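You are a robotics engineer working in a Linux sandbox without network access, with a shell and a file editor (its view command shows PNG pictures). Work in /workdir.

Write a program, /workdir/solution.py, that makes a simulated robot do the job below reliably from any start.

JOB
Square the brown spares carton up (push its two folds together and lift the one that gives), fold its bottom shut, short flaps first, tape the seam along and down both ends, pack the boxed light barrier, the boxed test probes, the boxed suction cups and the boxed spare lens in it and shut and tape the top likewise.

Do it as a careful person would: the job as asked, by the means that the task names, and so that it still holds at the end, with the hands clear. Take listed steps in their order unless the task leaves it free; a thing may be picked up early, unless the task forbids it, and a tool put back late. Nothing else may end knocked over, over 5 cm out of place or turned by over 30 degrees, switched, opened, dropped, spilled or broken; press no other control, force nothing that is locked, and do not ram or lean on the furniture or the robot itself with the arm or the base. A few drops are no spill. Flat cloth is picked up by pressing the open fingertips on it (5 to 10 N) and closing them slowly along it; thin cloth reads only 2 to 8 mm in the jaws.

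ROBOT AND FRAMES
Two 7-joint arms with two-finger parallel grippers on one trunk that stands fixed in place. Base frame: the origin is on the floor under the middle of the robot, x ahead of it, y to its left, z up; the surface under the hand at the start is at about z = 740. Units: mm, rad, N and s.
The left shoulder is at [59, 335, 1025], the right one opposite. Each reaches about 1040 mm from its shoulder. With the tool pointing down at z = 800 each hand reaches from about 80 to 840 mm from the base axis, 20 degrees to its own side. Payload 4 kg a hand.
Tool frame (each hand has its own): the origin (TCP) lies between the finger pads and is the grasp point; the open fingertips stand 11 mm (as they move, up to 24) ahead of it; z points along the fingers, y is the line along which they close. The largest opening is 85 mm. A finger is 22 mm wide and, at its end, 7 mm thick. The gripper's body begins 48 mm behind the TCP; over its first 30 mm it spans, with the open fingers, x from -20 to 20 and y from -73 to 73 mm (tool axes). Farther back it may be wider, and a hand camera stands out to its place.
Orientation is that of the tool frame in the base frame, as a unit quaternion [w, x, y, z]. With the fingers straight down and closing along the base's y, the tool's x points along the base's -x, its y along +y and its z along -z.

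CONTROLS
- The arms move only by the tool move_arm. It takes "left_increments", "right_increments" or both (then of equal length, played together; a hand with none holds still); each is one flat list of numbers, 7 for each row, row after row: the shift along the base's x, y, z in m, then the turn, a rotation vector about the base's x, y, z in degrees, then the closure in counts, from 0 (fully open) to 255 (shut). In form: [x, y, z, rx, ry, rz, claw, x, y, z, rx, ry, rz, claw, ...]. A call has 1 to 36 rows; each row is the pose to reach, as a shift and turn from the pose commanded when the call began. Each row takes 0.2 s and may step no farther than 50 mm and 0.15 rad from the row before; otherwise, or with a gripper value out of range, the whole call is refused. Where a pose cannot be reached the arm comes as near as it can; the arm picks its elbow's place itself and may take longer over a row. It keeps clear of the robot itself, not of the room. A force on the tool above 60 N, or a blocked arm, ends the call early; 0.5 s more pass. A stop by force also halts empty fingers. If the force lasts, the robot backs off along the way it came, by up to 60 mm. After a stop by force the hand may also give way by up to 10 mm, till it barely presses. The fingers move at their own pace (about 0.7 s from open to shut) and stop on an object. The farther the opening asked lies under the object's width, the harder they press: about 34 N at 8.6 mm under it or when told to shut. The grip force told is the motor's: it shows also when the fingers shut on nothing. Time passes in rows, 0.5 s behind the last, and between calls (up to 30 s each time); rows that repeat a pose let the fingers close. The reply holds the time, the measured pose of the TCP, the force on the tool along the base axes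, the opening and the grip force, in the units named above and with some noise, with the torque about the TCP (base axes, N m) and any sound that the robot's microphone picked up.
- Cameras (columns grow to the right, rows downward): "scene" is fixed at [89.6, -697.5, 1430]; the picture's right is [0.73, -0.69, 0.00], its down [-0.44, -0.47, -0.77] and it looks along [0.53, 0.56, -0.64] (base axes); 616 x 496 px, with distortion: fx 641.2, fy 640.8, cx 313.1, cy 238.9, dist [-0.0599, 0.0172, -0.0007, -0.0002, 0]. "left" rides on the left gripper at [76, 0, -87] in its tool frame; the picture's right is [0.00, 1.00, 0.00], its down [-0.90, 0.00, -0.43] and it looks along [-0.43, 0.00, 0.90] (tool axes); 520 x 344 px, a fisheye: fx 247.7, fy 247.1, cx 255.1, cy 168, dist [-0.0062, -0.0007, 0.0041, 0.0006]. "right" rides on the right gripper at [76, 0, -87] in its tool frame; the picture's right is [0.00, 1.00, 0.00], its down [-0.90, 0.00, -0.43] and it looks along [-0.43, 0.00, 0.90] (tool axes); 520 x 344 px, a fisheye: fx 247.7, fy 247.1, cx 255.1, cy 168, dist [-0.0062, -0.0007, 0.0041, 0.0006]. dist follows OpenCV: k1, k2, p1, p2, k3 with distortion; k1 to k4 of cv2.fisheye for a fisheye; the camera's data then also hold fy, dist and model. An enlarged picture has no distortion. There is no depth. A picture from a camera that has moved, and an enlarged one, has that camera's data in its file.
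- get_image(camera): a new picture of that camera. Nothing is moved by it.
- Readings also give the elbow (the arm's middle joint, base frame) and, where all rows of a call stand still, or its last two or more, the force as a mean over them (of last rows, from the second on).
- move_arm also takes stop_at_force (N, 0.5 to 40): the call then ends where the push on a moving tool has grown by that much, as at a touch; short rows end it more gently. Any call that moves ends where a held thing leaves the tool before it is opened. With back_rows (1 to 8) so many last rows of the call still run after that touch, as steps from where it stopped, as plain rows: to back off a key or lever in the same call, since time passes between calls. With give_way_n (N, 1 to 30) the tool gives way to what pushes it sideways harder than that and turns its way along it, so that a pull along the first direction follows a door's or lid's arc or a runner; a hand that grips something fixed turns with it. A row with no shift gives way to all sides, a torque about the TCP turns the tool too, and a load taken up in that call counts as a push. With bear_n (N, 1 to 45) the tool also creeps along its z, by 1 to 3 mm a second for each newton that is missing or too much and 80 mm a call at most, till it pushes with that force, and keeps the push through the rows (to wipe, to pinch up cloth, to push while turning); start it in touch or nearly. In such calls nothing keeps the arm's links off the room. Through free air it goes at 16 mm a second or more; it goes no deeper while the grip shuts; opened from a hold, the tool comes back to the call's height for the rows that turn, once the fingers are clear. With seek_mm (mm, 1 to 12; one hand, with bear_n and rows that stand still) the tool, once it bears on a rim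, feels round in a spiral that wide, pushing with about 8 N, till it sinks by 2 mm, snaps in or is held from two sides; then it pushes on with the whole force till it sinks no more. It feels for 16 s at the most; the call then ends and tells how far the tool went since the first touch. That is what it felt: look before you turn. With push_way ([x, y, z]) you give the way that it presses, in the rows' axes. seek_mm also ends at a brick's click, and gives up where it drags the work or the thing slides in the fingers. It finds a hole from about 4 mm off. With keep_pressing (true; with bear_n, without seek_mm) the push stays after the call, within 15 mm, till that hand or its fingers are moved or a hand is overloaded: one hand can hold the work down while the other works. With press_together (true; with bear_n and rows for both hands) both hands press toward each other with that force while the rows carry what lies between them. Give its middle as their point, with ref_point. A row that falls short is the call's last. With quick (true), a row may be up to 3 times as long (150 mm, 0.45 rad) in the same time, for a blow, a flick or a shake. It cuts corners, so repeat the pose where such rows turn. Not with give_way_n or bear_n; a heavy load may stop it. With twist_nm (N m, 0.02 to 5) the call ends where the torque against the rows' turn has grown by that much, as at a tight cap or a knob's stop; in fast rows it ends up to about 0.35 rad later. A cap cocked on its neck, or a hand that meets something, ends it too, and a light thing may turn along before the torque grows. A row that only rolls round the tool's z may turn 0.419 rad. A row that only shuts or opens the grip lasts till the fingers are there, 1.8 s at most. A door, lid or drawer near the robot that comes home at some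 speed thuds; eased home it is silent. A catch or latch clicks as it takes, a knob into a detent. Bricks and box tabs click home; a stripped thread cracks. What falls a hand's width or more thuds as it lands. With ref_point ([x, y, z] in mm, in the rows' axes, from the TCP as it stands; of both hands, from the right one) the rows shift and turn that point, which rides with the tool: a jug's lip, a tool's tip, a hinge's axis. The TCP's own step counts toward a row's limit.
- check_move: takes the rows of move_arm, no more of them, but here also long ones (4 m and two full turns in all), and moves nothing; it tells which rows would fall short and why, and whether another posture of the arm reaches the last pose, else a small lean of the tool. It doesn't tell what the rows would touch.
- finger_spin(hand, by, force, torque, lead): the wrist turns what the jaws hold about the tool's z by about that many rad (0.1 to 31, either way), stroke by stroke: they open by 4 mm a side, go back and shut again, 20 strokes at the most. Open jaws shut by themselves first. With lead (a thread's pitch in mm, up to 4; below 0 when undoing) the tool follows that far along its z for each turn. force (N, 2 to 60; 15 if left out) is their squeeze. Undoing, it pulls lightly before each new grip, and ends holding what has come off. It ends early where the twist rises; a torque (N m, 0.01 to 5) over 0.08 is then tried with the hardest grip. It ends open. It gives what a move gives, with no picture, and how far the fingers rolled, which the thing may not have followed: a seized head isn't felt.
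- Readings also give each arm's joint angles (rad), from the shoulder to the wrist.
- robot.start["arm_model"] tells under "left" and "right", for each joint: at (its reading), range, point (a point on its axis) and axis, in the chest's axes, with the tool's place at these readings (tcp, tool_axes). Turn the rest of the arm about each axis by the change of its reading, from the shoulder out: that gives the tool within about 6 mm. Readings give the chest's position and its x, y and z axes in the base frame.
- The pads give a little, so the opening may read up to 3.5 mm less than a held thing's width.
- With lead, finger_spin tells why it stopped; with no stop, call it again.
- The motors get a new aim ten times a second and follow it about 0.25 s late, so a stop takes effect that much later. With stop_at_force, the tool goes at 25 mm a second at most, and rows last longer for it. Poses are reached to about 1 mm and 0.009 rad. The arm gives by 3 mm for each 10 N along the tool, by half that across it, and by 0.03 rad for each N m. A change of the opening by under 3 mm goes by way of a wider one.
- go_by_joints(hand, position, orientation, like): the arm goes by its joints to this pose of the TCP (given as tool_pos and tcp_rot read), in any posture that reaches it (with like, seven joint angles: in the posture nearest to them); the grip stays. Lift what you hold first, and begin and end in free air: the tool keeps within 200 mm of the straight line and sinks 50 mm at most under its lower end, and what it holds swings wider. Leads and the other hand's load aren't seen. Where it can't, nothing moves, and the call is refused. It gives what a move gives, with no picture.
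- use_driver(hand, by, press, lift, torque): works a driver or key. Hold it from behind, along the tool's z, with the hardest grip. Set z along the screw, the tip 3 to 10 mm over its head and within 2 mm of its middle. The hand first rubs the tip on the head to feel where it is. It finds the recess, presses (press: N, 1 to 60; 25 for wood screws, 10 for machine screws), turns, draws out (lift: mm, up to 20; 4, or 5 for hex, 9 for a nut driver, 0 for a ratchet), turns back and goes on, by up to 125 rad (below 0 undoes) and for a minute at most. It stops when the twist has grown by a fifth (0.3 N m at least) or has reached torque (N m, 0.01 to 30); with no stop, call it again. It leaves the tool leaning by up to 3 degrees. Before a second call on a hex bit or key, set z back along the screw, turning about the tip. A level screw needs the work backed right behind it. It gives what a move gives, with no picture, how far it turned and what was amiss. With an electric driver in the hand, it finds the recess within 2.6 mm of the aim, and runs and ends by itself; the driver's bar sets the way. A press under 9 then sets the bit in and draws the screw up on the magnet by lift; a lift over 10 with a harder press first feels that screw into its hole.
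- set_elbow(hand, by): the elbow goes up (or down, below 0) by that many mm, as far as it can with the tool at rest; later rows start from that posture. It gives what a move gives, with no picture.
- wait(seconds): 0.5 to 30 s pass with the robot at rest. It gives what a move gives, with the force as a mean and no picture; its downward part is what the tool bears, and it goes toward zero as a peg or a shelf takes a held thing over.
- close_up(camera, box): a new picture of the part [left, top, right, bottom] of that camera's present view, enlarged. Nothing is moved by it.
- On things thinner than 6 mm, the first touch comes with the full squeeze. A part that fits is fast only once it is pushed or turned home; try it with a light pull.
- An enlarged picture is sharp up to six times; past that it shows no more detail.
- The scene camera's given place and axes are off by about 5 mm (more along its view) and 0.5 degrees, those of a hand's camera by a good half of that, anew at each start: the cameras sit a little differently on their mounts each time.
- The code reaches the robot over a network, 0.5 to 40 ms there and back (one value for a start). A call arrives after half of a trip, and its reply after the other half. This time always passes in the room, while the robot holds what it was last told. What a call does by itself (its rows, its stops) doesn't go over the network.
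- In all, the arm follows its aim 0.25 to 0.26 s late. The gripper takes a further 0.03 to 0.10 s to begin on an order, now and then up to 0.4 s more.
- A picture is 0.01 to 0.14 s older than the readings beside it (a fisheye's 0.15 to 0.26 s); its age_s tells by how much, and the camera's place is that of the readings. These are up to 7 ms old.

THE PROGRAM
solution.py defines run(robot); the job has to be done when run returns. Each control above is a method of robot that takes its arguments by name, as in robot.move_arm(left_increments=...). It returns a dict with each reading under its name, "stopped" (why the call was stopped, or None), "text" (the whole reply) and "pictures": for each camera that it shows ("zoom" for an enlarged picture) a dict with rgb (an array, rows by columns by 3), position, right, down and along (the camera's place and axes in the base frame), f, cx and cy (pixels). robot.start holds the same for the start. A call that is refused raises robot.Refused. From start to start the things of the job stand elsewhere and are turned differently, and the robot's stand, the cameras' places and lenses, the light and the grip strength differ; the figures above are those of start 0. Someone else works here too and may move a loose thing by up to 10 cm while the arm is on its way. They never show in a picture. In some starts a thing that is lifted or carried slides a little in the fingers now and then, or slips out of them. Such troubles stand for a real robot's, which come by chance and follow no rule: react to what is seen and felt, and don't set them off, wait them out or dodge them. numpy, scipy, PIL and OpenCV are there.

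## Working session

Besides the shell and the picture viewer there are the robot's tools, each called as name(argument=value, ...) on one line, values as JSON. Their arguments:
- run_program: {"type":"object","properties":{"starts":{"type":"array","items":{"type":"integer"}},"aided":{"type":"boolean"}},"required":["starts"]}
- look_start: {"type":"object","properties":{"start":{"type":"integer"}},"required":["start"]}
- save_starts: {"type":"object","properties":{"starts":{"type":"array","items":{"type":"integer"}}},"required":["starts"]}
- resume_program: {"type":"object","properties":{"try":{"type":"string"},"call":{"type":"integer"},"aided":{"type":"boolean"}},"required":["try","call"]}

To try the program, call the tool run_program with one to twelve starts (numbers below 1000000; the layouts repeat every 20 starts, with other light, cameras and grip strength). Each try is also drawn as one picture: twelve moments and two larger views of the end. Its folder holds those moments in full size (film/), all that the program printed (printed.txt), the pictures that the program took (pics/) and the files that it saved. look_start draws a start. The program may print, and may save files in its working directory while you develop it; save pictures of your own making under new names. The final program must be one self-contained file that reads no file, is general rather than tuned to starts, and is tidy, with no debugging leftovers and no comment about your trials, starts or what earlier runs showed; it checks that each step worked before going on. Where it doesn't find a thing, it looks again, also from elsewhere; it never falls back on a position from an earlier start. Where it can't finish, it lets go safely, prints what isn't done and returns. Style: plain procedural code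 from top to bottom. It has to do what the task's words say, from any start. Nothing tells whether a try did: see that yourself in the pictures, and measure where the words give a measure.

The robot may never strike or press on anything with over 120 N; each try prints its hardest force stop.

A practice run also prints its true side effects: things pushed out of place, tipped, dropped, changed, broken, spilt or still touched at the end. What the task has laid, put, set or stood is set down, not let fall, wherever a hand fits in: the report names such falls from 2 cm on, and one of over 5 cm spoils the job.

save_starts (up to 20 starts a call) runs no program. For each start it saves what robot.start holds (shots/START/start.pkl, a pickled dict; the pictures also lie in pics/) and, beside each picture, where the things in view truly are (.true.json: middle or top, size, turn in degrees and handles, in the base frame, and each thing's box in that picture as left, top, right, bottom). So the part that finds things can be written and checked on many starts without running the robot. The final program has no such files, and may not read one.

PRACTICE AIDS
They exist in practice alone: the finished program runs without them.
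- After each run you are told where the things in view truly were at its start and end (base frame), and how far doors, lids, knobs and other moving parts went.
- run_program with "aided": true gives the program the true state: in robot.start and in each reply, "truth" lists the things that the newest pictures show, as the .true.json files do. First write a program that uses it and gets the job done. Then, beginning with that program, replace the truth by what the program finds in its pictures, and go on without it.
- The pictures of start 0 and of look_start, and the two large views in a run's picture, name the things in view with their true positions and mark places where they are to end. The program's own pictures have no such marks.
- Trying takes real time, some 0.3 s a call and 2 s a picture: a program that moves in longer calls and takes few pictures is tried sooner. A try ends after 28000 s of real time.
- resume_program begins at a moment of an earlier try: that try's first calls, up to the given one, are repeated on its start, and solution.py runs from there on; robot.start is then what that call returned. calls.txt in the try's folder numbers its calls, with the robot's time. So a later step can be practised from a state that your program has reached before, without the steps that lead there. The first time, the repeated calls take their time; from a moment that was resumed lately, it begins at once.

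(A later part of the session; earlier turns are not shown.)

run_program(starts=[120,121,122,123,125,126,129,130,131,134,137,113], aided=true)

```text
start 120: the program ran to its end; ended at 976 s after 443 calls; force stops 0; side effects: none; picture: runs/074_start120/film.png
truly, at the start (base frame, mm): brown spares carton middle [565.0, -147.0, 742.0], turned -108.0 degrees; boxed light barrier middle [499.0, 59.0, 756.0], turned -104.0 degrees; brown spares carton inside top [523.0, -133.0, 813.0], turned -108.0 degrees; boxed test probes middle [384.0, -52.0, 753.0], turned -72.0 degrees; boxed suction cups middle [584.0, 58.0, 757.0], turned 76.0 degrees; boxed spare lens middle [705.0, 103.0, 760.0], turned -151.0 degrees; brown spares carton back bottom flap middle [439.0, -253.0, 751.0], turned to 0.0 degrees (shut 90.0, open 0.0); brown spares carton back wall middle [521.0, -280.0, 751.0], turned to 178.0 degrees (shut 90.0, open 0.0); brown spares carton front bottom flap middle [483.0, -120.0, 742.0], turned to 0.0 degrees (shut 90.0, open 0.0); brown spares carton back top flap middle [603.0, -307.0, 751.0], turned to 0.0 degrees (shut 90.0, open 0.0); brown spares carton left bottom flap middle [496.0, -93.0, 748.0], turned to 0.0 degrees (shut 90.0, open 0.0); brown spares carton left wall middle [574.0, -118.0, 748.0], turned to 2.0 degrees (shut 90.0, open 0.0); brown spares carton front top flap middle [647.0, -174.0, 742.0], turned to 0.0 degrees (shut 90.0, open 0.0); brown spares carton left top flap middle [653.0, -144.0, 748.0], turned to 0.0 degrees (shut 90.0, open 0.0); cream tape roll middle [430.0, 310.0, 764.0], turned -90.0 degrees; cream tape roll middle [700.0, 300.0, 764.0], turned -90.0 degrees
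truly, at the end (base frame, mm): brown spares carton middle [529.0, -181.0, 792.0], turned -82.0 degrees; cream tape roll middle [430.0, 310.0, 764.0], turned -90.0 degrees; red tape gun middle [542.0, -518.0, 769.0], turned 9.0 degrees; brown spares carton right top flap middle [467.0, -258.0, 839.0], turned to 90.0 degrees (shut 90.0, open 0.0); brown spares carton right wall middle [472.0, -293.0, 792.0], turned to 88.7 degrees (shut 90.0, open 0.0); brown tape roll middle [460.0, -710.0, 764.0], turned -90.0 degrees; brown spares carton back top flap middle [422.0, -199.0, 843.0], turned to 90.2 degrees (shut 90.0, open 0.0); brown spares carton front top flap middle [494.0, -186.0, 843.0], turned to 90.3 degrees (shut 90.0, open 0.0); cream tape roll middle [700.0, 300.0, 764.0], turned -90.0 degrees
truly, parts that move: brown spares carton back bottom flap turns from 90 (shut) to 0 (open) degrees: 0 at the start, 0 to 90.3 on the way, 90 at the end; brown spares carton back wall turns from 90 (shut) to 0 (open) degrees: 178 at the start, 84.5 to 178 on the way, 91.3 at the end; brown spares carton front bottom flap turns from 90 (shut) to 0 (open) degrees: 0 at the start, 0 to 90.3 on the way, 90 at the end; brown spares carton back top flap turns from 90 (shut) to 0 (open) degrees: 0 at the start, -0.8 to 90.3 on the way, 90.2 at the end; brown spares carton left bottom flap turns from 90 (shut) to 0 (open) degrees: 0 at the start, 0 to 94.5 on the way, 89.7 at the end; brown spares carton left wall turns from 90 (shut) to 0 (open) degrees: 2 at the start, 2 to 95.5 on the way, 88.7 at the end; brown spares carton front top flap turns from 90 (shut) to 0 (open) degrees: 0 at the start, -5.2 to 90.3 on the way, 90.3 at the end; brown spares carton left top flap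 turns from 90 (shut) to 0 (open) degrees: 0 at the start, 0 to 91.5 on the way, 90 at the end
The carton is packed, shut and taped.

start 121: the program ran to its end; ended at 964 s after 443 calls; force stops 0; side effects: none; picture: runs/074_start121/film.png
truly, at the start (base frame, mm): brown spares carton middle [406.0, -206.0, 742.0], turned -74.0 degrees; boxed light barrier middle [523.0, 175.0, 756.0], turned 17.0 degrees; brown spares carton inside top [363.0, -218.0, 813.0], turned -74.0 degrees; boxed test probes middle [375.0, -1.0, 753.0], turned 136.0 degrees; boxed suction cups middle [492.0, 66.0, 757.0], turned 0.0 degrees; boxed spare lens middle [488.0, -38.0, 760.0], turned -153.0 degrees; brown spares carton back wall middle [444.0, -341.0, 751.0], turned to 178.0 degrees (shut 90.0, open 0.0); brown spares carton right wall middle [453.0, -370.0, 744.0], turned to 2.0 degrees (shut 90.0, open 0.0); brown spares carton right top flap middle [532.0, -347.0, 744.0], turned to -0.0 degrees (shut 90.0, open 0.0); brown spares carton back top flap middle [527.0, -317.0, 751.0], turned to 0.0 degrees (shut 90.0, open 0.0); brown spares carton right bottom flap middle [373.0, -392.0, 744.0], turned to -0.0 degrees (shut 90.0, open 0.0); brown spares carton back bottom flap middle [361.0, -364.0, 751.0], turned to 0.0 degrees (shut 90.0, open 0.0); red tape gun middle [489.0, -566.0, 769.0], turned 10.0 degrees; brown spares carton front top flap middle [489.0, -182.0, 742.0], turned to 0.0 degrees (shut 90.0, open 0.0); brown spares carton left wall middle [398.0, -177.0, 748.0], turned to 2.0 degrees (shut 90.0, open 0.0); brown spares carton left top flap middle [477.0, -155.0, 748.0], turned to 0.0 degrees (shut 90.0, open 0.0)
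truly, at the end (base frame, mm): brown spares carton middle [530.0, -176.0, 792.0], turned -81.0 degrees; cream tape roll middle [380.0, 260.0, 764.0], turned -90.0 degrees; red tape gun middle [492.0, -565.0, 769.0], turned 9.0 degrees; brown spares carton right top flap middle [469.0, -255.0, 839.0], turned to 90.0 degrees (shut 90.0, open 0.0); brown spares carton right wall middle [475.0, -290.0, 792.0], turned to 88.5 degrees (shut 90.0, open 0.0); cream tape roll middle [650.0, 250.0, 764.0], turned -90.0 degrees; brown spares carton back top flap middle [424.0, -197.0, 843.0], turned to 90.2 degrees (shut 90.0, open 0.0); brown tape roll middle [410.0, -760.0, 764.0], turned -90.0 degrees; brown spares carton front top flap middle [495.0, -182.0, 843.0], turned to 90.3 degrees (shut 90.0, open 0.0)
truly, parts that move: brown spares carton back wall turns from 90 (shut) to 0 (open) degrees: 178 at the start, 83.4 to 178 on the way, 91.5 at the end; brown spares carton right wall turns from 90 (shut) to 0 (open) degrees: 2 at the start, 2 to 96.6 on the way, 88.5 at the end; brown spares carton right top flap turns from 90 (shut) to 0 (open) degrees: -0 at the start, -0 to 91.4 on the way, 90 at the end; brown spares carton back top flap turns from 90 (shut) to 0 (open) degrees: 0 at the start, -0.1 to 90.3 on the way, 90.2 at the end; brown spares carton right bottom flap turns from 90 (shut) to 0 (open) degrees: -0 at the start, -0 to 93.3 on the way, 89.7 at the end; brown spares carton back bottom flap turns from 90 (shut) to 0 (open) degrees: 0 at the start, 0 to 90.3 on the way, 90 at the end; brown spares carton front top flap turns from 90 (shut) to 0 (open) degrees: 0 at the start, -4.1 to 90.3 on the way, 90.3 at the end; brown spares carton left wall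 turns from 90 (shut) to 0 (open) degrees: 2 at the start, 2 to 96.7 on the way, 88.5 at the end
The carton is packed, shut and taped.

start 122: the program ran to its end; ended at 919 s after 422 calls; force stops 0; side effects: none; picture: runs/074_start122/film.png
truly, at the start (base frame, mm): brown spares carton middle [528.0, -180.0, 742.0], turned -89.0 degrees; boxed light barrier middle [484.0, -2.0, 756.0], turned 161.0 degrees; brown spares carton inside top [483.0, -181.0, 813.0], turned -89.0 degrees; boxed test probes middle [361.0, 150.0, 753.0], turned 37.0 degrees; boxed suction cups middle [706.0, 23.0, 757.0], turned -24.0 degrees; boxed spare lens middle [502.0, 187.0, 760.0], turned -48.0 degrees; brown spares carton back wall middle [530.0, -320.0, 751.0], turned to 178.0 degrees (shut 90.0, open 0.0); brown spares carton back bottom flap middle [444.0, -322.0, 751.0], turned to 0.0 degrees (shut 90.0, open 0.0); brown spares carton right bottom flap middle [448.0, -352.0, 744.0], turned to -0.0 degrees (shut 90.0, open 0.0); red tape gun middle [489.0, -516.0, 769.0], turned 10.0 degrees; brown spares carton back top flap middle [616.0, -319.0, 751.0], turned to 0.0 degrees (shut 90.0, open 0.0); brown spares carton front bottom flap middle [442.0, -182.0, 742.0], turned to 0.0 degrees (shut 90.0, open 0.0); cream tape roll middle [650.0, 300.0, 764.0], turned -90.0 degrees; brown spares carton left wall middle [527.0, -150.0, 748.0], turned to 2.0 degrees (shut 90.0, open 0.0); brown spares carton front top flap middle [614.0, -179.0, 742.0], turned to 0.0 degrees (shut 90.0, open 0.0); brown spares carton left bottom flap middle [445.0, -152.0, 748.0], turned to 0.0 degrees (shut 90.0, open 0.0)
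truly, at the end (base frame, mm): brown spares carton middle [534.0, -184.0, 792.0], turned -83.0 degrees; cream tape roll middle [380.0, 310.0, 764.0], turned -90.0 degrees; red tape gun middle [493.0, -514.0, 769.0], turned 9.0 degrees; brown spares carton right top flap middle [470.0, -259.0, 839.0], turned to 90.0 degrees (shut 90.0, open 0.0); brown spares carton right wall middle [475.0, -295.0, 792.0], turned to 88.6 degrees (shut 90.0, open 0.0); brown tape roll middle [410.0, -710.0, 764.0], turned -90.0 degrees; cream tape roll middle [650.0, 300.0, 764.0], turned -90.0 degrees; brown spares carton back top flap middle [427.0, -199.0, 843.0], turned to 90.2 degrees (shut 90.0, open 0.0); brown spares carton front top flap middle [499.0, -188.0, 843.0], turned to 90.3 degrees (shut 90.0, open 0.0); brown tape roll middle [630.0, -710.0, 764.0], turned -90.0 degrees
truly, parts that move: brown spares carton back wall turns from 90 (shut) to 0 (open) degrees: 178 at the start, 82.3 to 178 on the way, 91.4 at the end; brown spares carton back bottom flap turns from 90 (shut) to 0 (open) degrees: 0 at the start, -0.1 to 90.3 on the way, 90 at the end; brown spares carton right bottom flap turns from 90 (shut) to 0 (open) degrees: -0 at the start, -0 to 93.3 on the way, 89.7 at the end; brown spares carton back top flap turns from 90 (shut) to 0 (open) degrees: 0 at the start, 0 to 90.3 on the way, 90.2 at the end; brown spares carton front bottom flap turns from 90 (shut) to 0 (open) degrees: 0 at the start, 0 to 90.3 on the way, 90 at the end; brown spares carton left wall turns from 90 (shut) to 0 (open) degrees: 2 at the start, 2 to 97.8 on the way, 88.6 at the end; brown spares carton front top flap turns from 90 (shut) to 0 (open) degrees: 0 at the start, -5.9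 to 90.3 on the way, 90.3 at the end; brown spares carton left bottom flap turns from 90 (shut) to 0 (open) degrees: 0 at the start, 0 to 94.4 on the way, 89.7 at the end
The carton is packed, shut and taped.

start 123: the program ran to its end; ended at 1007 s after 463 calls; force stops 0; side effects: none; picture: runs/074_start123/film.png
truly, at the start (base frame, mm): brown spares carton middle [333.0, -188.0, 742.0], turned -93.0 degrees; boxed light barrier middle [231.0, 115.0, 756.0], turned 86.0 degrees; brown spares carton inside top [288.0, -186.0, 813.0], turned -93.0 degrees; boxed test probes middle [565.0, 77.0, 753.0], turned -170.0 degrees; boxed suction cups middle [378.0, -33.0, 757.0], turned 0.0 degrees; boxed spare lens middle [364.0, 122.0, 760.0], turned -65.0 degrees; brown spares carton back top flap middle [412.0, -333.0, 751.0], turned to 0.0 degrees (shut 90.0, open 0.0); red tape gun middle [389.0, -516.0, 769.0], turned 10.0 degrees; leaflet middle [714.0, -273.0, 873.0], turned -92.0 degrees; brown spares carton back wall middle [326.0, -328.0, 751.0], turned to 178.0 degrees (shut 90.0, open 0.0); brown spares carton front top flap middle [419.0, -193.0, 742.0], turned to 0.0 degrees (shut 90.0, open 0.0); brown spares carton left top flap middle [417.0, -163.0, 748.0], turned to 0.0 degrees (shut 90.0, open 0.0); brown spares carton back bottom flap middle [239.0, -324.0, 751.0], turned to 0.0 degrees (shut 90.0, open 0.0); brown spares carton left wall middle [334.0, -158.0, 748.0], turned to 2.0 degrees (shut 90.0, open 0.0); cream tape roll middle [550.0, 300.0, 764.0], turned -90.0 degrees; brown spares carton front bottom flap middle [247.0, -184.0, 742.0], turned to 0.0 degrees (shut 90.0, open 0.0)
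truly, at the end (base frame, mm): brown spares carton middle [534.0, -182.0, 792.0], turned -81.0 degrees; red tape gun middle [397.0, -521.0, 769.0], turned 15.0 degrees; cream tape roll middle [550.0, 300.0, 764.0], turned -90.0 degrees; brown spares carton right top flap middle [473.0, -260.0, 839.0], turned to 90.0 degrees (shut 90.0, open 0.0); cream tape roll middle [280.0, 310.0, 764.0], turned -90.0 degrees; brown spares carton right wall middle [479.0, -295.0, 792.0], turned to 88.5 degrees (shut 90.0, open 0.0); brown tape roll middle [530.0, -710.0, 764.0], turned -90.0 degrees; brown tape roll middle [310.0, -710.0, 764.0], turned -90.0 degrees; brown spares carton back top flap middle [428.0, -202.0, 843.0], turned to 90.2 degrees (shut 90.0, open 0.0); brown spares carton front top flap middle [499.0, -187.0, 843.0], turned to 90.3 degrees (shut 90.0, open 0.0)
truly, parts that move: brown spares carton back top flap turns from 90 (shut) to 0 (open) degrees: 0 at the start, -0.2 to 90.3 on the way, 90.2 at the end; brown spares carton back wall turns from 90 (shut) to 0 (open) degrees: 178 at the start, 82.8 to 178 on the way, 91.5 at the end; brown spares carton front top flap turns from 90 (shut) to 0 (open) degrees: 0 at the start, -3.4 to 90.3 on the way, 90.3 at the end; brown spares carton left top flap turns from 90 (shut) to 0 (open) degrees: 0 at the start, 0 to 92.4 on the way, 90 at the end; brown spares carton back bottom flap turns from 90 (shut) to 0 (open) degrees: 0 at the start, 0 to 90.3 on the way, 90 at the end; brown spares carton left wall turns from 90 (shut) to 0 (open) degrees: 2 at the start, 2 to 97.2 on the way, 88.5 at the end; brown spares carton front bottom flap turns from 90 (shut) to 0 (open) degrees: 0 at the start, 0 to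 90.3 on the way, 90 at the end; brown spares carton right top flap turns from 90 (shut) to 0 (open) degrees: -0 at the start, -0 to 93 on the way, 90 at the end
The carton is packed, shut and taped.

start 125: the program ran to its end; ended at 991 s after 469 calls; force stops 0; side effects: none; picture: runs/074_start125/film.png
truly, at the start (base frame, mm): brown spares carton middle [331.0, -165.0, 742.0], turned -80.0 degrees; boxed light barrier middle [262.0, 131.0, 756.0], turned 5.0 degrees; brown spares carton inside top [288.0, -173.0, 813.0], turned -80.0 degrees; boxed test probes middle [517.0, -2.0, 753.0], turned 56.0 degrees; boxed suction cups middle [409.0, 70.0, 757.0], turned -93.0 degrees; boxed spare lens middle [448.0, 184.0, 760.0], turned 51.0 degrees; brown spares carton left top flap middle [407.0, -120.0, 748.0], turned to 0.0 degrees (shut 90.0, open 0.0); brown spares carton back top flap middle [441.0, -287.0, 751.0], turned to 0.0 degrees (shut 90.0, open 0.0); brown spares carton left wall middle [326.0, -135.0, 748.0], turned to 2.0 degrees (shut 90.0, open 0.0); brown spares carton back wall middle [356.0, -302.0, 751.0], turned to 178.0 degrees (shut 90.0, open 0.0); brown spares carton front top flap middle [416.0, -149.0, 742.0], turned to 0.0 degrees (shut 90.0, open 0.0); brown spares carton left bottom flap middle [245.0, -150.0, 748.0], turned to 0.0 degrees (shut 90.0, open 0.0); leaflet middle [747.0, -223.0, 873.0], turned -90.0 degrees; cream tape roll middle [280.0, 310.0, 764.0], turned -90.0 degrees; brown spares carton front bottom flap middle [246.0, -180.0, 742.0], turned to 0.0 degrees (shut 90.0, open 0.0); brown spares carton back bottom flap middle [271.0, -318.0, 751.0], turned to 0.0 degrees (shut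 90.0, open 0.0)
truly, at the end (base frame, mm): brown spares carton middle [537.0, -178.0, 792.0], turned -80.0 degrees; red tape gun middle [394.0, -520.0, 769.0], turned 14.0 degrees; cream tape roll middle [550.0, 300.0, 764.0], turned -90.0 degrees; cream tape roll middle [280.0, 310.0, 764.0], turned -90.0 degrees; brown spares carton right top flap middle [477.0, -257.0, 839.0], turned to 90.0 degrees (shut 90.0, open 0.0); brown spares carton right wall middle [484.0, -292.0, 792.0], turned to 88.8 degrees (shut 90.0, open 0.0); brown tape roll middle [530.0, -710.0, 764.0], turned -90.0 degrees; brown tape roll middle [310.0, -710.0, 764.0], turned -90.0 degrees; brown spares carton back top flap middle [431.0, -199.0, 843.0], turned to 90.2 degrees (shut 90.0, open 0.0); brown spares carton front top flap middle [502.0, -184.0, 843.0], turned to 90.3 degrees (shut 90.0, open 0.0)
truly, parts that move: brown spares carton left top flap turns from 90 (shut) to 0 (open) degrees: 0 at the start, 0 to 91.7 on the way, 90 at the end; brown spares carton back top flap turns from 90 (shut) to 0 (open) degrees: 0 at the start, 0 to 90.3 on the way, 90.2 at the end; brown spares carton left wall turns from 90 (shut) to 0 (open) degrees: 2 at the start, 2 to 96.6 on the way, 88.8 at the end; brown spares carton back wall turns from 90 (shut) to 0 (open) degrees: 178 at the start, 83.4 to 178 on the way, 91.2 at the end; brown spares carton front top flap turns from 90 (shut) to 0 (open) degrees: 0 at the start, -5 to 90.3 on the way, 90.3 at the end; brown spares carton left bottom flap turns from 90 (shut) to 0 (open) degrees: 0 at the start, 0 to 95 on the way, 89.7 at the end; brown spares carton front bottom flap turns from 90 (shut) to 0 (open) degrees: 0 at the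 start, 0 to 90.3 on the way, 90 at the end; brown spares carton back bottom flap turns from 90 (shut) to 0 (open) degrees: 0 at the start, -0.2 to 90.3 on the way, 90 at the end
The carton is packed, shut and taped.

start 126: the program ran to its end; ended at 1113 s after 502 calls; force stops 0; side effects: none; picture: runs/074_start126/film.png
truly, at the start (base frame, mm): brown spares carton middle [381.0, -188.0, 742.0], turned 0.0 degrees; boxed light barrier middle [230.0, 56.0, 756.0], turned 88.0 degrees; brown spares carton inside top [381.0, -232.0, 813.0], turned 0.0 degrees; boxed test probes middle [436.0, 71.0, 753.0], turned -71.0 degrees; boxed suction cups middle [357.0, 75.0, 757.0], turned 101.0 degrees; boxed spare lens middle [561.0, 163.0, 760.0], turned 80.0 degrees; red tape gun middle [389.0, -516.0, 769.0], turned 10.0 degrees; brown spares carton back bottom flap middle [521.0, -273.0, 751.0], turned to 0.0 degrees (shut 90.0, open 0.0); brown spares carton front bottom flap middle [381.0, -274.0, 742.0], turned to 0.0 degrees (shut 90.0, open 0.0); brown spares carton left bottom flap middle [351.0, -270.0, 748.0], turned to 0.0 degrees (shut 90.0, open 0.0); cream tape roll middle [550.0, 300.0, 764.0], turned -90.0 degrees; brown spares carton back top flap middle [520.0, -101.0, 751.0], turned to 0.0 degrees (shut 90.0, open 0.0); brown spares carton back wall middle [521.0, -187.0, 751.0], turned to 178.0 degrees (shut 90.0, open 0.0); black antistatic tote middle [750.0, 220.0, 767.0], turned -85.0 degrees; brown spares carton left wall middle [351.0, -188.0, 748.0], turned to 2.0 degrees (shut 90.0, open 0.0); brown spares carton front top flap middle [381.0, -101.0, 742.0], turned to 0.0 degrees (shut 90.0, open 0.0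)
truly, at the end (base frame, mm): brown spares carton middle [535.0, -184.0, 792.0], turned -81.0 degrees; red tape gun middle [395.0, -520.0, 769.0], turned 15.0 degrees; cream tape roll middle [550.0, 300.0, 764.0], turned -90.0 degrees; brown spares carton right top flap middle [474.0, -263.0, 839.0], turned to 90.0 degrees (shut 90.0, open 0.0); cream tape roll middle [280.0, 310.0, 764.0], turned -90.0 degrees; brown spares carton right wall middle [481.0, -298.0, 792.0], turned to 88.4 degrees (shut 90.0, open 0.0); brown tape roll middle [530.0, -710.0, 764.0], turned -90.0 degrees; brown spares carton back top flap middle [429.0, -205.0, 843.0], turned to 90.1 degrees (shut 90.0, open 0.0); brown tape roll middle [310.0, -710.0, 764.0], turned -90.0 degrees; brown spares carton front top flap middle [500.0, -190.0, 843.0], turned to 90.3 degrees (shut 90.0, open 0.0)
truly, parts that move: brown spares carton back bottom flap turns from 90 (shut) to 0 (open) degrees: 0 at the start, -0.2 to 90.3 on the way, 90 at the end; brown spares carton front bottom flap turns from 90 (shut) to 0 (open) degrees: 0 at the start, 0 to 90.3 on the way, 90 at the end; brown spares carton left bottom flap turns from 90 (shut) to 0 (open) degrees: 0 at the start, 0 to 93.7 on the way, 89.7 at the end; brown spares carton back top flap turns from 90 (shut) to 0 (open) degrees: 0 at the start, 0 to 90.3 on the way, 90.1 at the end; brown spares carton back wall turns from 90 (shut) to 0 (open) degrees: 178 at the start, 82.7 to 178 on the way, 91.6 at the end; brown spares carton left wall turns from 90 (shut) to 0 (open) degrees: 2 at the start, 2 to 97.3 on the way, 88.4 at the end; brown spares carton front top flap turns from 90 (shut) to 0 (open) degrees: 0 at the start, -5.4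 to 90.3 on the way, 90.3 at the end; brown spares carton left top flap turns from 90 (shut) to 0 (open) degrees: 0 at the start, 0 to 91.3 on the way, 90 at the end
The carton is packed, shut and taped.

start 129: the program ran to its end; ended at 1038 s after 475 calls; force stops 0; side effects: none; picture: runs/074_start129/film.png
truly, at the start (base frame, mm): boxed light barrier middle [602.0, 5.0, 756.0], turned -57.0 degrees; brown spares carton inside top [500.0, -239.0, 813.0], turned -153.0 degrees; boxed test probes middle [471.0, -65.0, 753.0], turned 56.0 degrees; boxed suction cups middle [295.0, -51.0, 757.0], turned -84.0 degrees; boxed spare lens middle [503.0, 29.0, 760.0], turned -64.0 degrees; brown spares carton back top flap middle [435.0, -419.0, 751.0], turned to 0.0 degrees (shut 90.0, open 0.0); brown spares carton front top flap middle [560.0, -355.0, 742.0], turned to 0.0 degrees (shut 90.0, open 0.0); brown spares carton left top flap middle [585.0, -338.0, 748.0], turned to 0.0 degrees (shut 90.0, open 0.0); brown spares carton back wall middle [396.0, -342.0, 751.0], turned to 178.0 degrees (shut 90.0, open 0.0); brown spares carton left wall middle [547.0, -265.0, 748.0], turned to 2.0 degrees (shut 90.0, open 0.0); brown spares carton back bottom flap middle [357.0, -265.0, 751.0], turned to 0.0 degrees (shut 90.0, open 0.0); brown spares carton front bottom flap middle [481.0, -202.0, 742.0], turned to 0.0 degrees (shut 90.0, open 0.0); brown spares carton left bottom flap middle [510.0, -192.0, 748.0], turned to 0.0 degrees (shut 90.0, open 0.0); leaflet middle [769.0, -310.0, 873.0], turned -90.0 degrees; red tape gun middle [439.0, -616.0, 769.0], turned 10.0 degrees; cream tape roll middle [330.0, 210.0, 764.0], turned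 -90.0 degrees
truly, at the end (base frame, mm): brown spares carton middle [530.0, -179.0, 792.0], turned -82.0 degrees; red tape gun middle [441.0, -619.0, 769.0], turned 9.0 degrees; cream tape roll middle [330.0, 210.0, 764.0], turned -90.0 degrees; brown spares carton right top flap middle [468.0, -257.0, 839.0], turned to 90.0 degrees (shut 90.0, open 0.0); brown spares carton right wall middle [474.0, -292.0, 792.0], turned to 88.5 degrees (shut 90.0, open 0.0); cream tape roll middle [600.0, 200.0, 764.0], turned -90.0 degrees; brown spares carton back top flap middle [424.0, -198.0, 843.0], turned to 90.2 degrees (shut 90.0, open 0.0); brown spares carton front top flap middle [495.0, -185.0, 843.0], turned to 90.3 degrees (shut 90.0, open 0.0)
truly, parts that move: brown spares carton back top flap turns from 90 (shut) to 0 (open) degrees: 0 at the start, -0.1 to 90.3 on the way, 90.2 at the end; brown spares carton front top flap turns from 90 (shut) to 0 (open) degrees: 0 at the start, -5.2 to 90.3 on the way, 90.3 at the end; brown spares carton left top flap turns from 90 (shut) to 0 (open) degrees: 0 at the start, 0 to 91.3 on the way, 90 at the end; brown spares carton back wall turns from 90 (shut) to 0 (open) degrees: 178 at the start, 82.4 to 178 on the way, 91.5 at the end; brown spares carton left wall turns from 90 (shut) to 0 (open) degrees: 2 at the start, 2 to 97.6 on the way, 88.5 at the end; brown spares carton back bottom flap turns from 90 (shut) to 0 (open) degrees: 0 at the start, 0 to 90.3 on the way, 90 at the end; brown spares carton front bottom flap turns from 90 (shut) to 0 (open) degrees: 0 at the start, 0 to 90.3 on the way, 90 at the end; brown spares carton left bottom flap turns from 90 (shut) to 0 (open) degrees: 0 at the start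, 0 to 95.3 on the way, 89.7 at the end
The carton is packed, shut and taped.

start 130: the program ran to its end; ended at 981 s after 454 calls; force stops 0; side effects: none; picture: runs/074_start130/film.png
truly, at the start (base frame, mm): brown spares carton middle [451.0, -160.0, 742.0], turned -80.0 degrees; boxed light barrier middle [329.0, 42.0, 756.0], turned 95.0 degrees; brown spares carton inside top [407.0, -167.0, 813.0], turned -80.0 degrees; boxed test probes middle [417.0, 24.0, 753.0], turned -47.0 degrees; boxed suction cups middle [576.0, 144.0, 757.0], turned -11.0 degrees; boxed spare lens middle [389.0, 201.0, 760.0], turned -89.0 degrees; brown spares carton back wall middle [474.0, -298.0, 751.0], turned to 178.0 degrees (shut 90.0, open 0.0); brown spares carton right wall middle [480.0, -328.0, 744.0], turned to 2.0 degrees (shut 90.0, open 0.0); brown spares carton back top flap middle [560.0, -283.0, 751.0], turned to 0.0 degrees (shut 90.0, open 0.0); brown spares carton right top flap middle [561.0, -314.0, 744.0], turned to -0.0 degrees (shut 90.0, open 0.0); cream tape roll middle [600.0, 300.0, 764.0], turned -90.0 degrees; red tape gun middle [439.0, -516.0, 769.0], turned 10.0 degrees; brown spares carton back bottom flap middle [389.0, -312.0, 751.0], turned to 0.0 degrees (shut 90.0, open 0.0); brown spares carton right bottom flap middle [398.0, -341.0, 744.0], turned to -0.0 degrees (shut 90.0, open 0.0); brown spares carton left top flap middle [527.0, -116.0, 748.0], turned to 0.0 degrees (shut 90.0, open 0.0); brown spares carton left wall middle [446.0, -130.0, 748.0], turned to 2.0 degrees (shut 90.0, open 0.0)
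truly, at the end (base frame, mm): brown spares carton middle [530.0, -175.0, 792.0], turned -81.0 degrees; red tape gun middle [448.0, -516.0, 769.0], turned 10.0 degrees; cream tape roll middle [330.0, 310.0, 764.0], turned -90.0 degrees; brown spares carton right top flap middle [469.0, -254.0, 839.0], turned to 90.0 degrees (shut 90.0, open 0.0); cream tape roll middle [600.0, 300.0, 764.0], turned -90.0 degrees; brown spares carton right wall middle [475.0, -289.0, 792.0], turned to 88.5 degrees (shut 90.0, open 0.0); brown tape roll middle [360.0, -710.0, 764.0], turned -90.0 degrees; brown spares carton back top flap middle [424.0, -195.0, 843.0], turned to 90.2 degrees (shut 90.0, open 0.0); brown tape roll middle [580.0, -710.0, 764.0], turned -90.0 degrees; brown spares carton front top flap middle [494.0, -181.0, 843.0], turned to 90.3 degrees (shut 90.0, open 0.0)
truly, parts that move: brown spares carton back wall turns from 90 (shut) to 0 (open) degrees: 178 at the start, 83.6 to 178 on the way, 91.5 at the end; brown spares carton right wall turns from 90 (shut) to 0 (open) degrees: 2 at the start, 2 to 96.4 on the way, 88.5 at the end; brown spares carton back top flap turns from 90 (shut) to 0 (open) degrees: 0 at the start, -0.1 to 90.3 on the way, 90.2 at the end; brown spares carton right top flap turns from 90 (shut) to 0 (open) degrees: -0 at the start, -0 to 91.7 on the way, 90 at the end; brown spares carton back bottom flap turns from 90 (shut) to 0 (open) degrees: 0 at the start, 0 to 90.3 on the way, 90 at the end; brown spares carton right bottom flap turns from 90 (shut) to 0 (open) degrees: -0 at the start, -0 to 93 on the way, 89.7 at the end; brown spares carton left top flap turns from 90 (shut) to 0 (open) degrees: 0 at the start, 0 to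 91.7 on the way, 90 at the end; brown spares carton left wall turns from 90 (shut) to 0 (open) degrees: 2 at the start, 2 to 96.4 on the way, 88.5 at the end
The carton is packed, shut and taped.

start 131: the program ran to its end; ended at 938 s after 430 calls; force stops 0; side effects: none; picture: runs/074_start131/film.png
truly, at the start (base frame, mm): brown spares carton middle [405.0, -185.0, 742.0], turned -85.0 degrees; boxed light barrier middle [326.0, 70.0, 756.0], turned 147.0 degrees; brown spares carton inside top [360.0, -189.0, 813.0], turned -85.0 degrees; boxed test probes middle [382.0, 175.0, 753.0], turned 25.0 degrees; boxed suction cups middle [590.0, -34.0, 757.0], turned -96.0 degrees; boxed spare lens middle [450.0, 69.0, 760.0], turned 174.0 degrees; brown spares carton back top flap middle [503.0, -317.0, 751.0], turned to 0.0 degrees (shut 90.0, open 0.0); brown spares carton right top flap middle [502.0, -347.0, 744.0], turned to -0.0 degrees (shut 90.0, open 0.0); brown spares carton back wall middle [417.0, -325.0, 751.0], turned to 178.0 degrees (shut 90.0, open 0.0); brown spares carton right wall middle [420.0, -355.0, 744.0], turned to 2.0 degrees (shut 90.0, open 0.0); cream tape roll middle [600.0, 300.0, 764.0], turned -90.0 degrees; red tape gun middle [439.0, -516.0, 769.0], turned 10.0 degrees; brown spares carton back bottom flap middle [332.0, -333.0, 751.0], turned to 0.0 degrees (shut 90.0, open 0.0); brown spares carton right bottom flap middle [338.0, -362.0, 744.0], turned to -0.0 degrees (shut 90.0, open 0.0); brown spares carton front top flap middle [491.0, -177.0, 742.0], turned to 0.0 degrees (shut 90.0, open 0.0); brown spares carton left top flap middle [484.0, -148.0, 748.0], turned to 0.0 degrees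 (shut 90.0, open 0.0)
truly, at the end (base frame, mm): brown spares carton middle [533.0, -178.0, 792.0], turned -81.0 degrees; red tape gun middle [444.0, -517.0, 769.0], turned 9.0 degrees; cream tape roll middle [330.0, 310.0, 764.0], turned -90.0 degrees; brown spares carton right top flap middle [471.0, -256.0, 839.0], turned to 90.0 degrees (shut 90.0, open 0.0); cream tape roll middle [600.0, 300.0, 764.0], turned -90.0 degrees; brown spares carton right wall middle [477.0, -291.0, 792.0], turned to 88.4 degrees (shut 90.0, open 0.0); brown tape roll middle [360.0, -710.0, 764.0], turned -90.0 degrees; brown spares carton back top flap middle [427.0, -198.0, 843.0], turned to 90.2 degrees (shut 90.0, open 0.0); brown tape roll middle [580.0, -710.0, 764.0], turned -90.0 degrees; brown spares carton front top flap middle [498.0, -184.0, 843.0], turned to 90.3 degrees (shut 90.0, open 0.0)
truly, parts that move: brown spares carton back top flap turns from 90 (shut) to 0 (open) degrees: 0 at the start, -0.5 to 90.3 on the way, 90.2 at the end; brown spares carton right top flap turns from 90 (shut) to 0 (open) degrees: -0 at the start, -0 to 91.5 on the way, 90 at the end; brown spares carton back wall turns from 90 (shut) to 0 (open) degrees: 178 at the start, 82.9 to 178 on the way, 91.6 at the end; brown spares carton right wall turns from 90 (shut) to 0 (open) degrees: 2 at the start, 2 to 97.1 on the way, 88.4 at the end; brown spares carton back bottom flap turns from 90 (shut) to 0 (open) degrees: 0 at the start, 0 to 90.3 on the way, 90 at the end; brown spares carton right bottom flap turns from 90 (shut) to 0 (open) degrees: -0 at the start, -0 to 93.4 on the way, 89.7 at the end; brown spares carton front top flap turns from 90 (shut) to 0 (open) degrees: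 0 at the start, -4.7 to 90.3 on the way, 90.3 at the end; brown spares carton left top flap turns from 90 (shut) to 0 (open) degrees: 0 at the start, 0 to 91.6 on the way, 90 at the end
The carton is packed, shut and taped.

start 134: the program ran to its end; ended at 1088 s after 499 calls; force stops 0; side effects: none; picture: runs/074_start134/film.png
truly, at the start (base frame, mm): brown spares carton middle [397.0, -17.0, 742.0], turned -104.0 degrees; boxed light barrier middle [277.0, 192.0, 756.0], turned -119.0 degrees; brown spares carton inside top [354.0, -6.0, 813.0], turned -104.0 degrees; boxed test probes middle [397.0, 262.0, 753.0], turned -151.0 degrees; boxed suction cups middle [475.0, 162.0, 757.0], turned 31.0 degrees; boxed spare lens middle [513.0, 257.0, 760.0], turned 149.0 degrees; brown spares carton back top flap middle [446.0, -174.0, 751.0], turned to 0.0 degrees (shut 90.0, open 0.0); brown spares carton back wall middle [362.0, -152.0, 751.0], turned to 178.0 degrees (shut 90.0, open 0.0); brown spares carton front top flap middle [480.0, -38.0, 742.0], turned to 0.0 degrees (shut 90.0, open 0.0); brown spares carton left top flap middle [484.0, -8.0, 748.0], turned to 0.0 degrees (shut 90.0, open 0.0); brown spares carton left wall middle [404.0, 13.0, 748.0], turned to 2.0 degrees (shut 90.0, open 0.0); cream tape roll middle [550.0, 400.0, 764.0], turned -90.0 degrees; brown spares carton back bottom flap middle [278.0, -131.0, 751.0], turned to 0.0 degrees (shut 90.0, open 0.0); brown spares carton front bottom flap middle [313.0, 5.0, 742.0], turned to 0.0 degrees (shut 90.0, open 0.0); brown spares carton left bottom flap middle [324.0, 33.0, 748.0], turned to 0.0 degrees (shut 90.0, open 0.0); cream tape roll middle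 [280.0, 410.0, 764.0], turned -90.0 degrees
truly, at the end (base frame, mm): brown spares carton middle [543.0, -115.0, 792.0], turned -82.0 degrees; red tape gun middle [388.0, -417.0, 769.0], turned 10.0 degrees; brown tape roll middle [530.0, -610.0, 764.0], turned -90.0 degrees; brown tape roll middle [310.0, -610.0, 764.0], turned -90.0 degrees; cream tape roll middle [550.0, 400.0, 764.0], turned -90.0 degrees; cream tape roll middle [280.0, 410.0, 764.0], turned -90.0 degrees; brown spares carton right top flap middle [481.0, -193.0, 839.0], turned to 90.0 degrees (shut 90.0, open 0.0); brown spares carton right wall middle [487.0, -228.0, 792.0], turned to 88.5 degrees (shut 90.0, open 0.0); brown spares carton left top flap middle [463.0, -62.0, 839.0], turned to 90.0 degrees (shut 90.0, open 0.0); brown spares carton left wall middle [457.0, -26.0, 792.0], turned to 88.5 degrees (shut 90.0, open 0.0)
truly, parts that move: brown spares carton back top flap turns from 90 (shut) to 0 (open) degrees: 0 at the start, -0.1 to 90.3 on the way, 90.2 at the end; brown spares carton back wall turns from 90 (shut) to 0 (open) degrees: 178 at the start, 83.1 to 178 on the way, 91.5 at the end; brown spares carton front top flap turns from 90 (shut) to 0 (open) degrees: 0 at the start, -5.9 to 90.3 on the way, 90.3 at the end; brown spares carton left top flap turns from 90 (shut) to 0 (open) degrees: 0 at the start, 0 to 91.6 on the way, 90 at the end; brown spares carton left wall turns from 90 (shut) to 0 (open) degrees: 2 at the start, 2 to 96.9 on the way, 88.5 at the end; brown spares carton back bottom flap turns from 90 (shut) to 0 (open) degrees: 0 at the start, -0.4 to 90.3 on the way, 90 at the end; brown spares carton front bottom flap turns from 90 (shut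) to 0 (open) degrees: 0 at the start, 0 to 90.3 on the way, 90 at the end; brown spares carton left bottom flap turns from 90 (shut) to 0 (open) degrees: 0 at the start, 0 to 93.9 on the way, 89.7 at the end
The carton is packed, shut and taped.

start 137: the program ran to its end; ended at 1012 s after 458 calls; force stops 0; side effects: none; picture: runs/074_start137/film.png
truly, at the start (base frame, mm): brown spares carton middle [403.0, -125.0, 742.0], turned -143.0 degrees; boxed light barrier middle [304.0, 77.0, 756.0], turned -78.0 degrees; brown spares carton inside top [375.0, -89.0, 813.0], turned -143.0 degrees; boxed test probes middle [512.0, 52.0, 753.0], turned -174.0 degrees; boxed suction cups middle [228.0, -34.0, 757.0], turned -14.0 degrees; boxed spare lens middle [518.0, 165.0, 760.0], turned 122.0 degrees; cream tape roll middle [550.0, 300.0, 764.0], turned -90.0 degrees; brown spares carton front top flap middle [455.0, -193.0, 742.0], turned to 0.0 degrees (shut 90.0, open 0.0); brown spares carton back top flap middle [344.0, -278.0, 751.0], turned to 0.0 degrees (shut 90.0, open 0.0); brown spares carton left top flap middle [477.0, -172.0, 748.0], turned to 0.0 degrees (shut 90.0, open 0.0); red tape gun middle [389.0, -516.0, 769.0], turned 10.0 degrees; brown spares carton left wall middle [426.0, -107.0, 748.0], turned to 2.0 degrees (shut 90.0, open 0.0); brown spares carton back wall middle [291.0, -210.0, 751.0], turned to 178.0 degrees (shut 90.0, open 0.0); black antistatic tote middle [750.0, 220.0, 767.0], turned -85.0 degrees; brown spares carton left bottom flap middle [376.0, -41.0, 748.0], turned to 0.0 degrees (shut 90.0, open 0.0); leaflet middle [745.0, -113.0, 873.0], turned -90.0 degrees
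truly, at the end (base frame, mm): brown spares carton middle [535.0, -181.0, 792.0], turned -82.0 degrees; red tape gun middle [392.0, -531.0, 769.0], turned 14.0 degrees; cream tape roll middle [550.0, 300.0, 764.0], turned -90.0 degrees; brown spares carton right top flap middle [473.0, -258.0, 839.0], turned to 90.0 degrees (shut 90.0, open 0.0); cream tape roll middle [280.0, 310.0, 764.0], turned -90.0 degrees; brown spares carton right wall middle [479.0, -294.0, 792.0], turned to 88.5 degrees (shut 90.0, open 0.0); brown tape roll middle [530.0, -710.0, 764.0], turned -90.0 degrees; brown tape roll middle [310.0, -710.0, 764.0], turned -90.0 degrees; brown spares carton back top flap middle [429.0, -200.0, 843.0], turned to 90.2 degrees (shut 90.0, open 0.0); brown spares carton front top flap middle [500.0, -186.0, 843.0], turned to 90.3 degrees (shut 90.0, open 0.0)
truly, parts that move: brown spares carton front top flap turns from 90 (shut) to 0 (open) degrees: 0 at the start, -6.6 to 90.3 on the way, 90.3 at the end; brown spares carton back top flap turns from 90 (shut) to 0 (open) degrees: 0 at the start, 0 to 90.3 on the way, 90.2 at the end; brown spares carton left top flap turns from 90 (shut) to 0 (open) degrees: 0 at the start, 0 to 92.4 on the way, 90 at the end; brown spares carton left wall turns from 90 (shut) to 0 (open) degrees: 2 at the start, 2 to 97.1 on the way, 88.5 at the end; brown spares carton back wall turns from 90 (shut) to 0 (open) degrees: 178 at the start, 82.9 to 178 on the way, 91.5 at the end; brown spares carton left bottom flap turns from 90 (shut) to 0 (open) degrees: 0 at the start, 0 to 95.5 on the way, 89.7 at the end; brown spares carton right bottom flap turns from 90 (shut) to 0 (open) degrees: -0 at the start, -0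 to 93.7 on the way, 89.7 at the end; brown spares carton back bottom flap turns from 90 (shut) to 0 (open) degrees: 0 at the start, -0.4 to 90.3 on the way, 90 at the end
The carton is packed, shut and taped.

start 113: the program ran to its end; ended at 1013 s after 454 calls; force stops 0; side effects: none; picture: runs/074_start113/film.png
truly, at the start (base frame, mm): brown spares carton middle [437.0, -36.0, 742.0], turned -99.0 degrees; boxed light barrier middle [398.0, 217.0, 756.0], turned -121.0 degrees; brown spares carton inside top [393.0, -29.0, 813.0], turned -99.0 degrees; boxed test probes middle [505.0, 209.0, 753.0], turned 63.0 degrees; boxed suction cups middle [536.0, 292.0, 757.0], turned -175.0 degrees; boxed spare lens middle [603.0, 203.0, 760.0], turned -148.0 degrees; cream tape roll middle [650.0, 400.0, 764.0], turned -90.0 degrees; brown spares carton left wall middle [442.0, -7.0, 748.0], turned to 2.0 degrees (shut 90.0, open 0.0); cream tape roll middle [380.0, 410.0, 764.0], turned -90.0 degrees; brown spares carton left top flap middle [523.0, -19.0, 748.0], turned to 0.0 degrees (shut 90.0, open 0.0); brown spares carton front top flap middle [522.0, -50.0, 742.0], turned to 0.0 degrees (shut 90.0, open 0.0); brown spares carton back wall middle [416.0, -175.0, 751.0], turned to 178.0 degrees (shut 90.0, open 0.0); brown spares carton back top flap middle [501.0, -188.0, 751.0], turned to 0.0 degrees (shut 90.0, open 0.0); brown spares carton left bottom flap middle [360.0, 6.0, 748.0], turned to 0.0 degrees (shut 90.0, open 0.0); brown spares carton front bottom flap middle [352.0, -23.0, 742.0], turned to 0.0 degrees (shut 90.0, open 0.0); brown spares carton right wall middle [411.0, -204.0, 744.0], turned to 2.0 degrees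 (shut 90.0, open 0.0)
truly, at the end (base frame, mm): brown spares carton middle [530.0, -140.0, 792.0], turned -82.0 degrees; brown tape roll middle [410.0, -610.0, 764.0], turned -90.0 degrees; red tape gun middle [498.0, -424.0, 769.0], turned 19.0 degrees; cream tape roll middle [380.0, 410.0, 764.0], turned -90.0 degrees; brown spares carton right top flap middle [468.0, -217.0, 839.0], turned to 90.0 degrees (shut 90.0, open 0.0); brown tape roll middle [630.0, -610.0, 764.0], turned -90.0 degrees; brown spares carton right wall middle [474.0, -252.0, 792.0], turned to 88.5 degrees (shut 90.0, open 0.0); cream tape roll middle [650.0, 400.0, 764.0], turned -90.0 degrees
truly, parts that move: brown spares carton left wall turns from 90 (shut) to 0 (open) degrees: 2 at the start, 2 to 97.2 on the way, 88.5 at the end; brown spares carton left top flap turns from 90 (shut) to 0 (open) degrees: 0 at the start, 0 to 91.3 on the way, 90 at the end; brown spares carton front top flap turns from 90 (shut) to 0 (open) degrees: 0 at the start, -4.9 to 90.3 on the way, 90.3 at the end; brown spares carton back wall turns from 90 (shut) to 0 (open) degrees: 178 at the start, 82.8 to 178 on the way, 91.5 at the end; brown spares carton back top flap turns from 90 (shut) to 0 (open) degrees: 0 at the start, 0 to 90.3 on the way, 90.2 at the end; brown spares carton left bottom flap turns from 90 (shut) to 0 (open) degrees: 0 at the start, 0 to 94.5 on the way, 89.7 at the end; brown spares carton front bottom flap turns from 90 (shut) to 0 (open) degrees: 0 at the start, 0 to 90.3 on the way, 90 at the end; brown spares carton right wall turns from 90 (shut) to 0 (open) degrees: 2 at the start, 2 to 97.2 on the way, 88.5 at the end
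The carton is packed, shut and taped.
```

```bash
cd /workdir; cp -r prog prog_074; grep -E "stop:|STRAIGHT|SLIPPED|TROUBLE|NOT TAPED|REFUSED|UNEXPECTED|OFF LIKE|FAILED" runs/074_*/log.txt | grep -v "as much as was asked" | grep -v "left the tool" | sed -E 's/runs.074_start//; s/.log.txt//; s/ +/ /g' | cut -c1-150 | head -40; echo; for d in runs/074_*; do echo ${d##*start} $(grep -cE "^start " $d/log.txt) $(grep -E "^   bear" $d/log.txt | awk '{print $2}' | tr '\n' ' ') '|' $(grep -E "^   tip" $d/log.txt | sed -E 's/.*roller \[ *([-0-9.]+).*/\1/' | cut -c1-5| tr '\n' ' '); done
```

```text
113: UNEXPECTED bt 0.6
113: REFUSED right [-47. 4. 0. 126. -61. 47. -71.] it found no way there; nothing moved
120: UNEXPECTED bt -0.2
121: UNEXPECTED bt 0.2
122: UNEXPECTED bt 0.6
123:SLIPPED t689 #310 F [-0.3 -0.2 -0.3] [ 0.4 0. -0.4] w 38 49 
123: UNEXPECTED bt -0.1
123:STRAIGHT t893 #408 F [-2.2 0.9 23.4] [-0.2 -1.1 2.6] w 73 22 
125: UNEXPECTED bt -0.0
125: REFUSED right [-72. 4. 0. 124. -50. 60. -64.] it found no way there; nothing moved
125: REFUSED right [-139. 12. -77. 124. -40. 50. -77.] it found no way there; nothing moved
125: REFUSED right [ -6. 12. 77. 124. -57. 72. -55.] it found no way there; nothing moved
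126:SLIPPED t801 #352 F [ 0.9 0.3 -0.8] [-0.1 0.7 0.4] w 38 50 {'thud': 1}
126: UNEXPECTED bt 0.3
126:STRAIGHT t1000 #448 F [-2.1 4.7 22.3] [0.5 0.9 2.5] w 73 22 
126: q OFF LIKE right [-24. 1. -23. -1. -0. -0. 2.] [-11 62 -56 40 -8 99 -87] [-40 0 -23 109 11 66 -68]
129: UNEXPECTED bt -0.1
130:SLIPPED t612 #271 F [ 0.3 0.9 -0.3] [ 0. -0.3 -0.4] w 32 49 
130: UNEXPECTED bt -0.1
131: UNEXPECTED bt 0.2
134: q OFF LIKE right [-27. 1. -25. -1. -0. -0. 2.] [-20 54 -62 48 -9 97 -93] [-26 0 -25 109 12 69 -84]
134: UNEXPECTED bt -0.1
134: stop: right hand out of reach, approached as far as the arm can: row 11 (row 11: the arm would meet the robot's body; short by 2.0 mm and 0.0 rad
134: stop: right hand out of reach, approached as far as the arm can: row 1 (row 1: the arm would meet the robot's body; short by 1.0 mm and 0.017 rad
134: stop: right hand out of reach, approached as far as the arm can: row 1 (row 1: the arm would meet the robot's body; short by 2.0 mm and 0.017 rad
134: TROUBLE right hand out of reach, approached as far as the arm can: row 1 (row 1: the arm would meet the robot's body; short by 2.0 mm and 0.017 r
134: REFUSED right [-67. 9. 0. 124. -50. 70. -49.] it found no way there; nothing moved
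134: REFUSED right [-114. 15. -57. 124. -42. 60. -60.] it found no way there; nothing moved
137: UNEXPECTED bt 0.5
137: REFUSED right [-73. 5. 0. 123. -50. 61. -64.] it found no way there; nothing moved
137: REFUSED right [-135. 12. -72. 123. -39. 51. -76.] it found no way there; nothing moved
137: REFUSED right [-12. 12. 72. 123. -57. 73. -54.] it found no way there; nothing moved

113 2 3.0 -0.9 9.9 0.8 -0.5 10.9 | 9.9 -1.8 0.1 0.6 12.5 3.1 1.6 1.4
120 2 1.5 -0.4 6.6 0.4 0.7 8.1 | -0.5 -5.7 0.2 1.9 -2.1 1.5 0.4 -0.5
121 2 3.1 0.1 7.4 3.4 2.0 10.7 | 10.5 -2.4 0.6 1.4 5.3 -2.2 -2.8 -1.6
122 2 2.0 -0.8 13.7 0.3 0.1 11.9 | 13.8 -2.2 -0.2 -0.4 13.5 -0.7 -2.2 -4.3
123 2 3.1 -1.2 12.2 2.5 0.4 16.5 | 15.2 -3. -2.3 -3.8 12.1 -4.7 0. -7.1 -6.9
125 2 3.1 -1.0 5.3 -0.6 0.7 7.8 | -4.3 -4.6 -1.6 0.2 -0.1 -2.4 -2.8 -2.4
126 2 2.2 -0.8 5.6 0.7 1.5 7.9 | -3.2 -4.5 -2.8 -3.1 -1.4 -2.3 -4.4 -7.4 -7.2
129 2 2.2 -0.4 8.2 -0.0 1.1 10.6 | 2.2 -1.4 0.2 3.1 0.3 0.6 -0.1 -0.5
130 2 6.4 -1.0 3.4 2.7 -0.5 7.6 | 1.2 -0.8 -1. 2. 8.1 1. 0.5 0.2
131 2 4.9 -1.3 8.8 2.6 1.9 11.8 | 2.5 -0.8 -0.8 1.6 2.7 3.6 2.1 1.4
134 2 0.1 -0.5 10.2 -2.4 0.9 | -2.4 -5.8 -1.8 -2.1 23.6 -0.5 -2.5
137 2 -0.8 -1.1 6.0 -1.8 0.1 8.5 | -2.5 -9.6 -5. -5. 0.7 -1.5 -0.5 -2.3
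```

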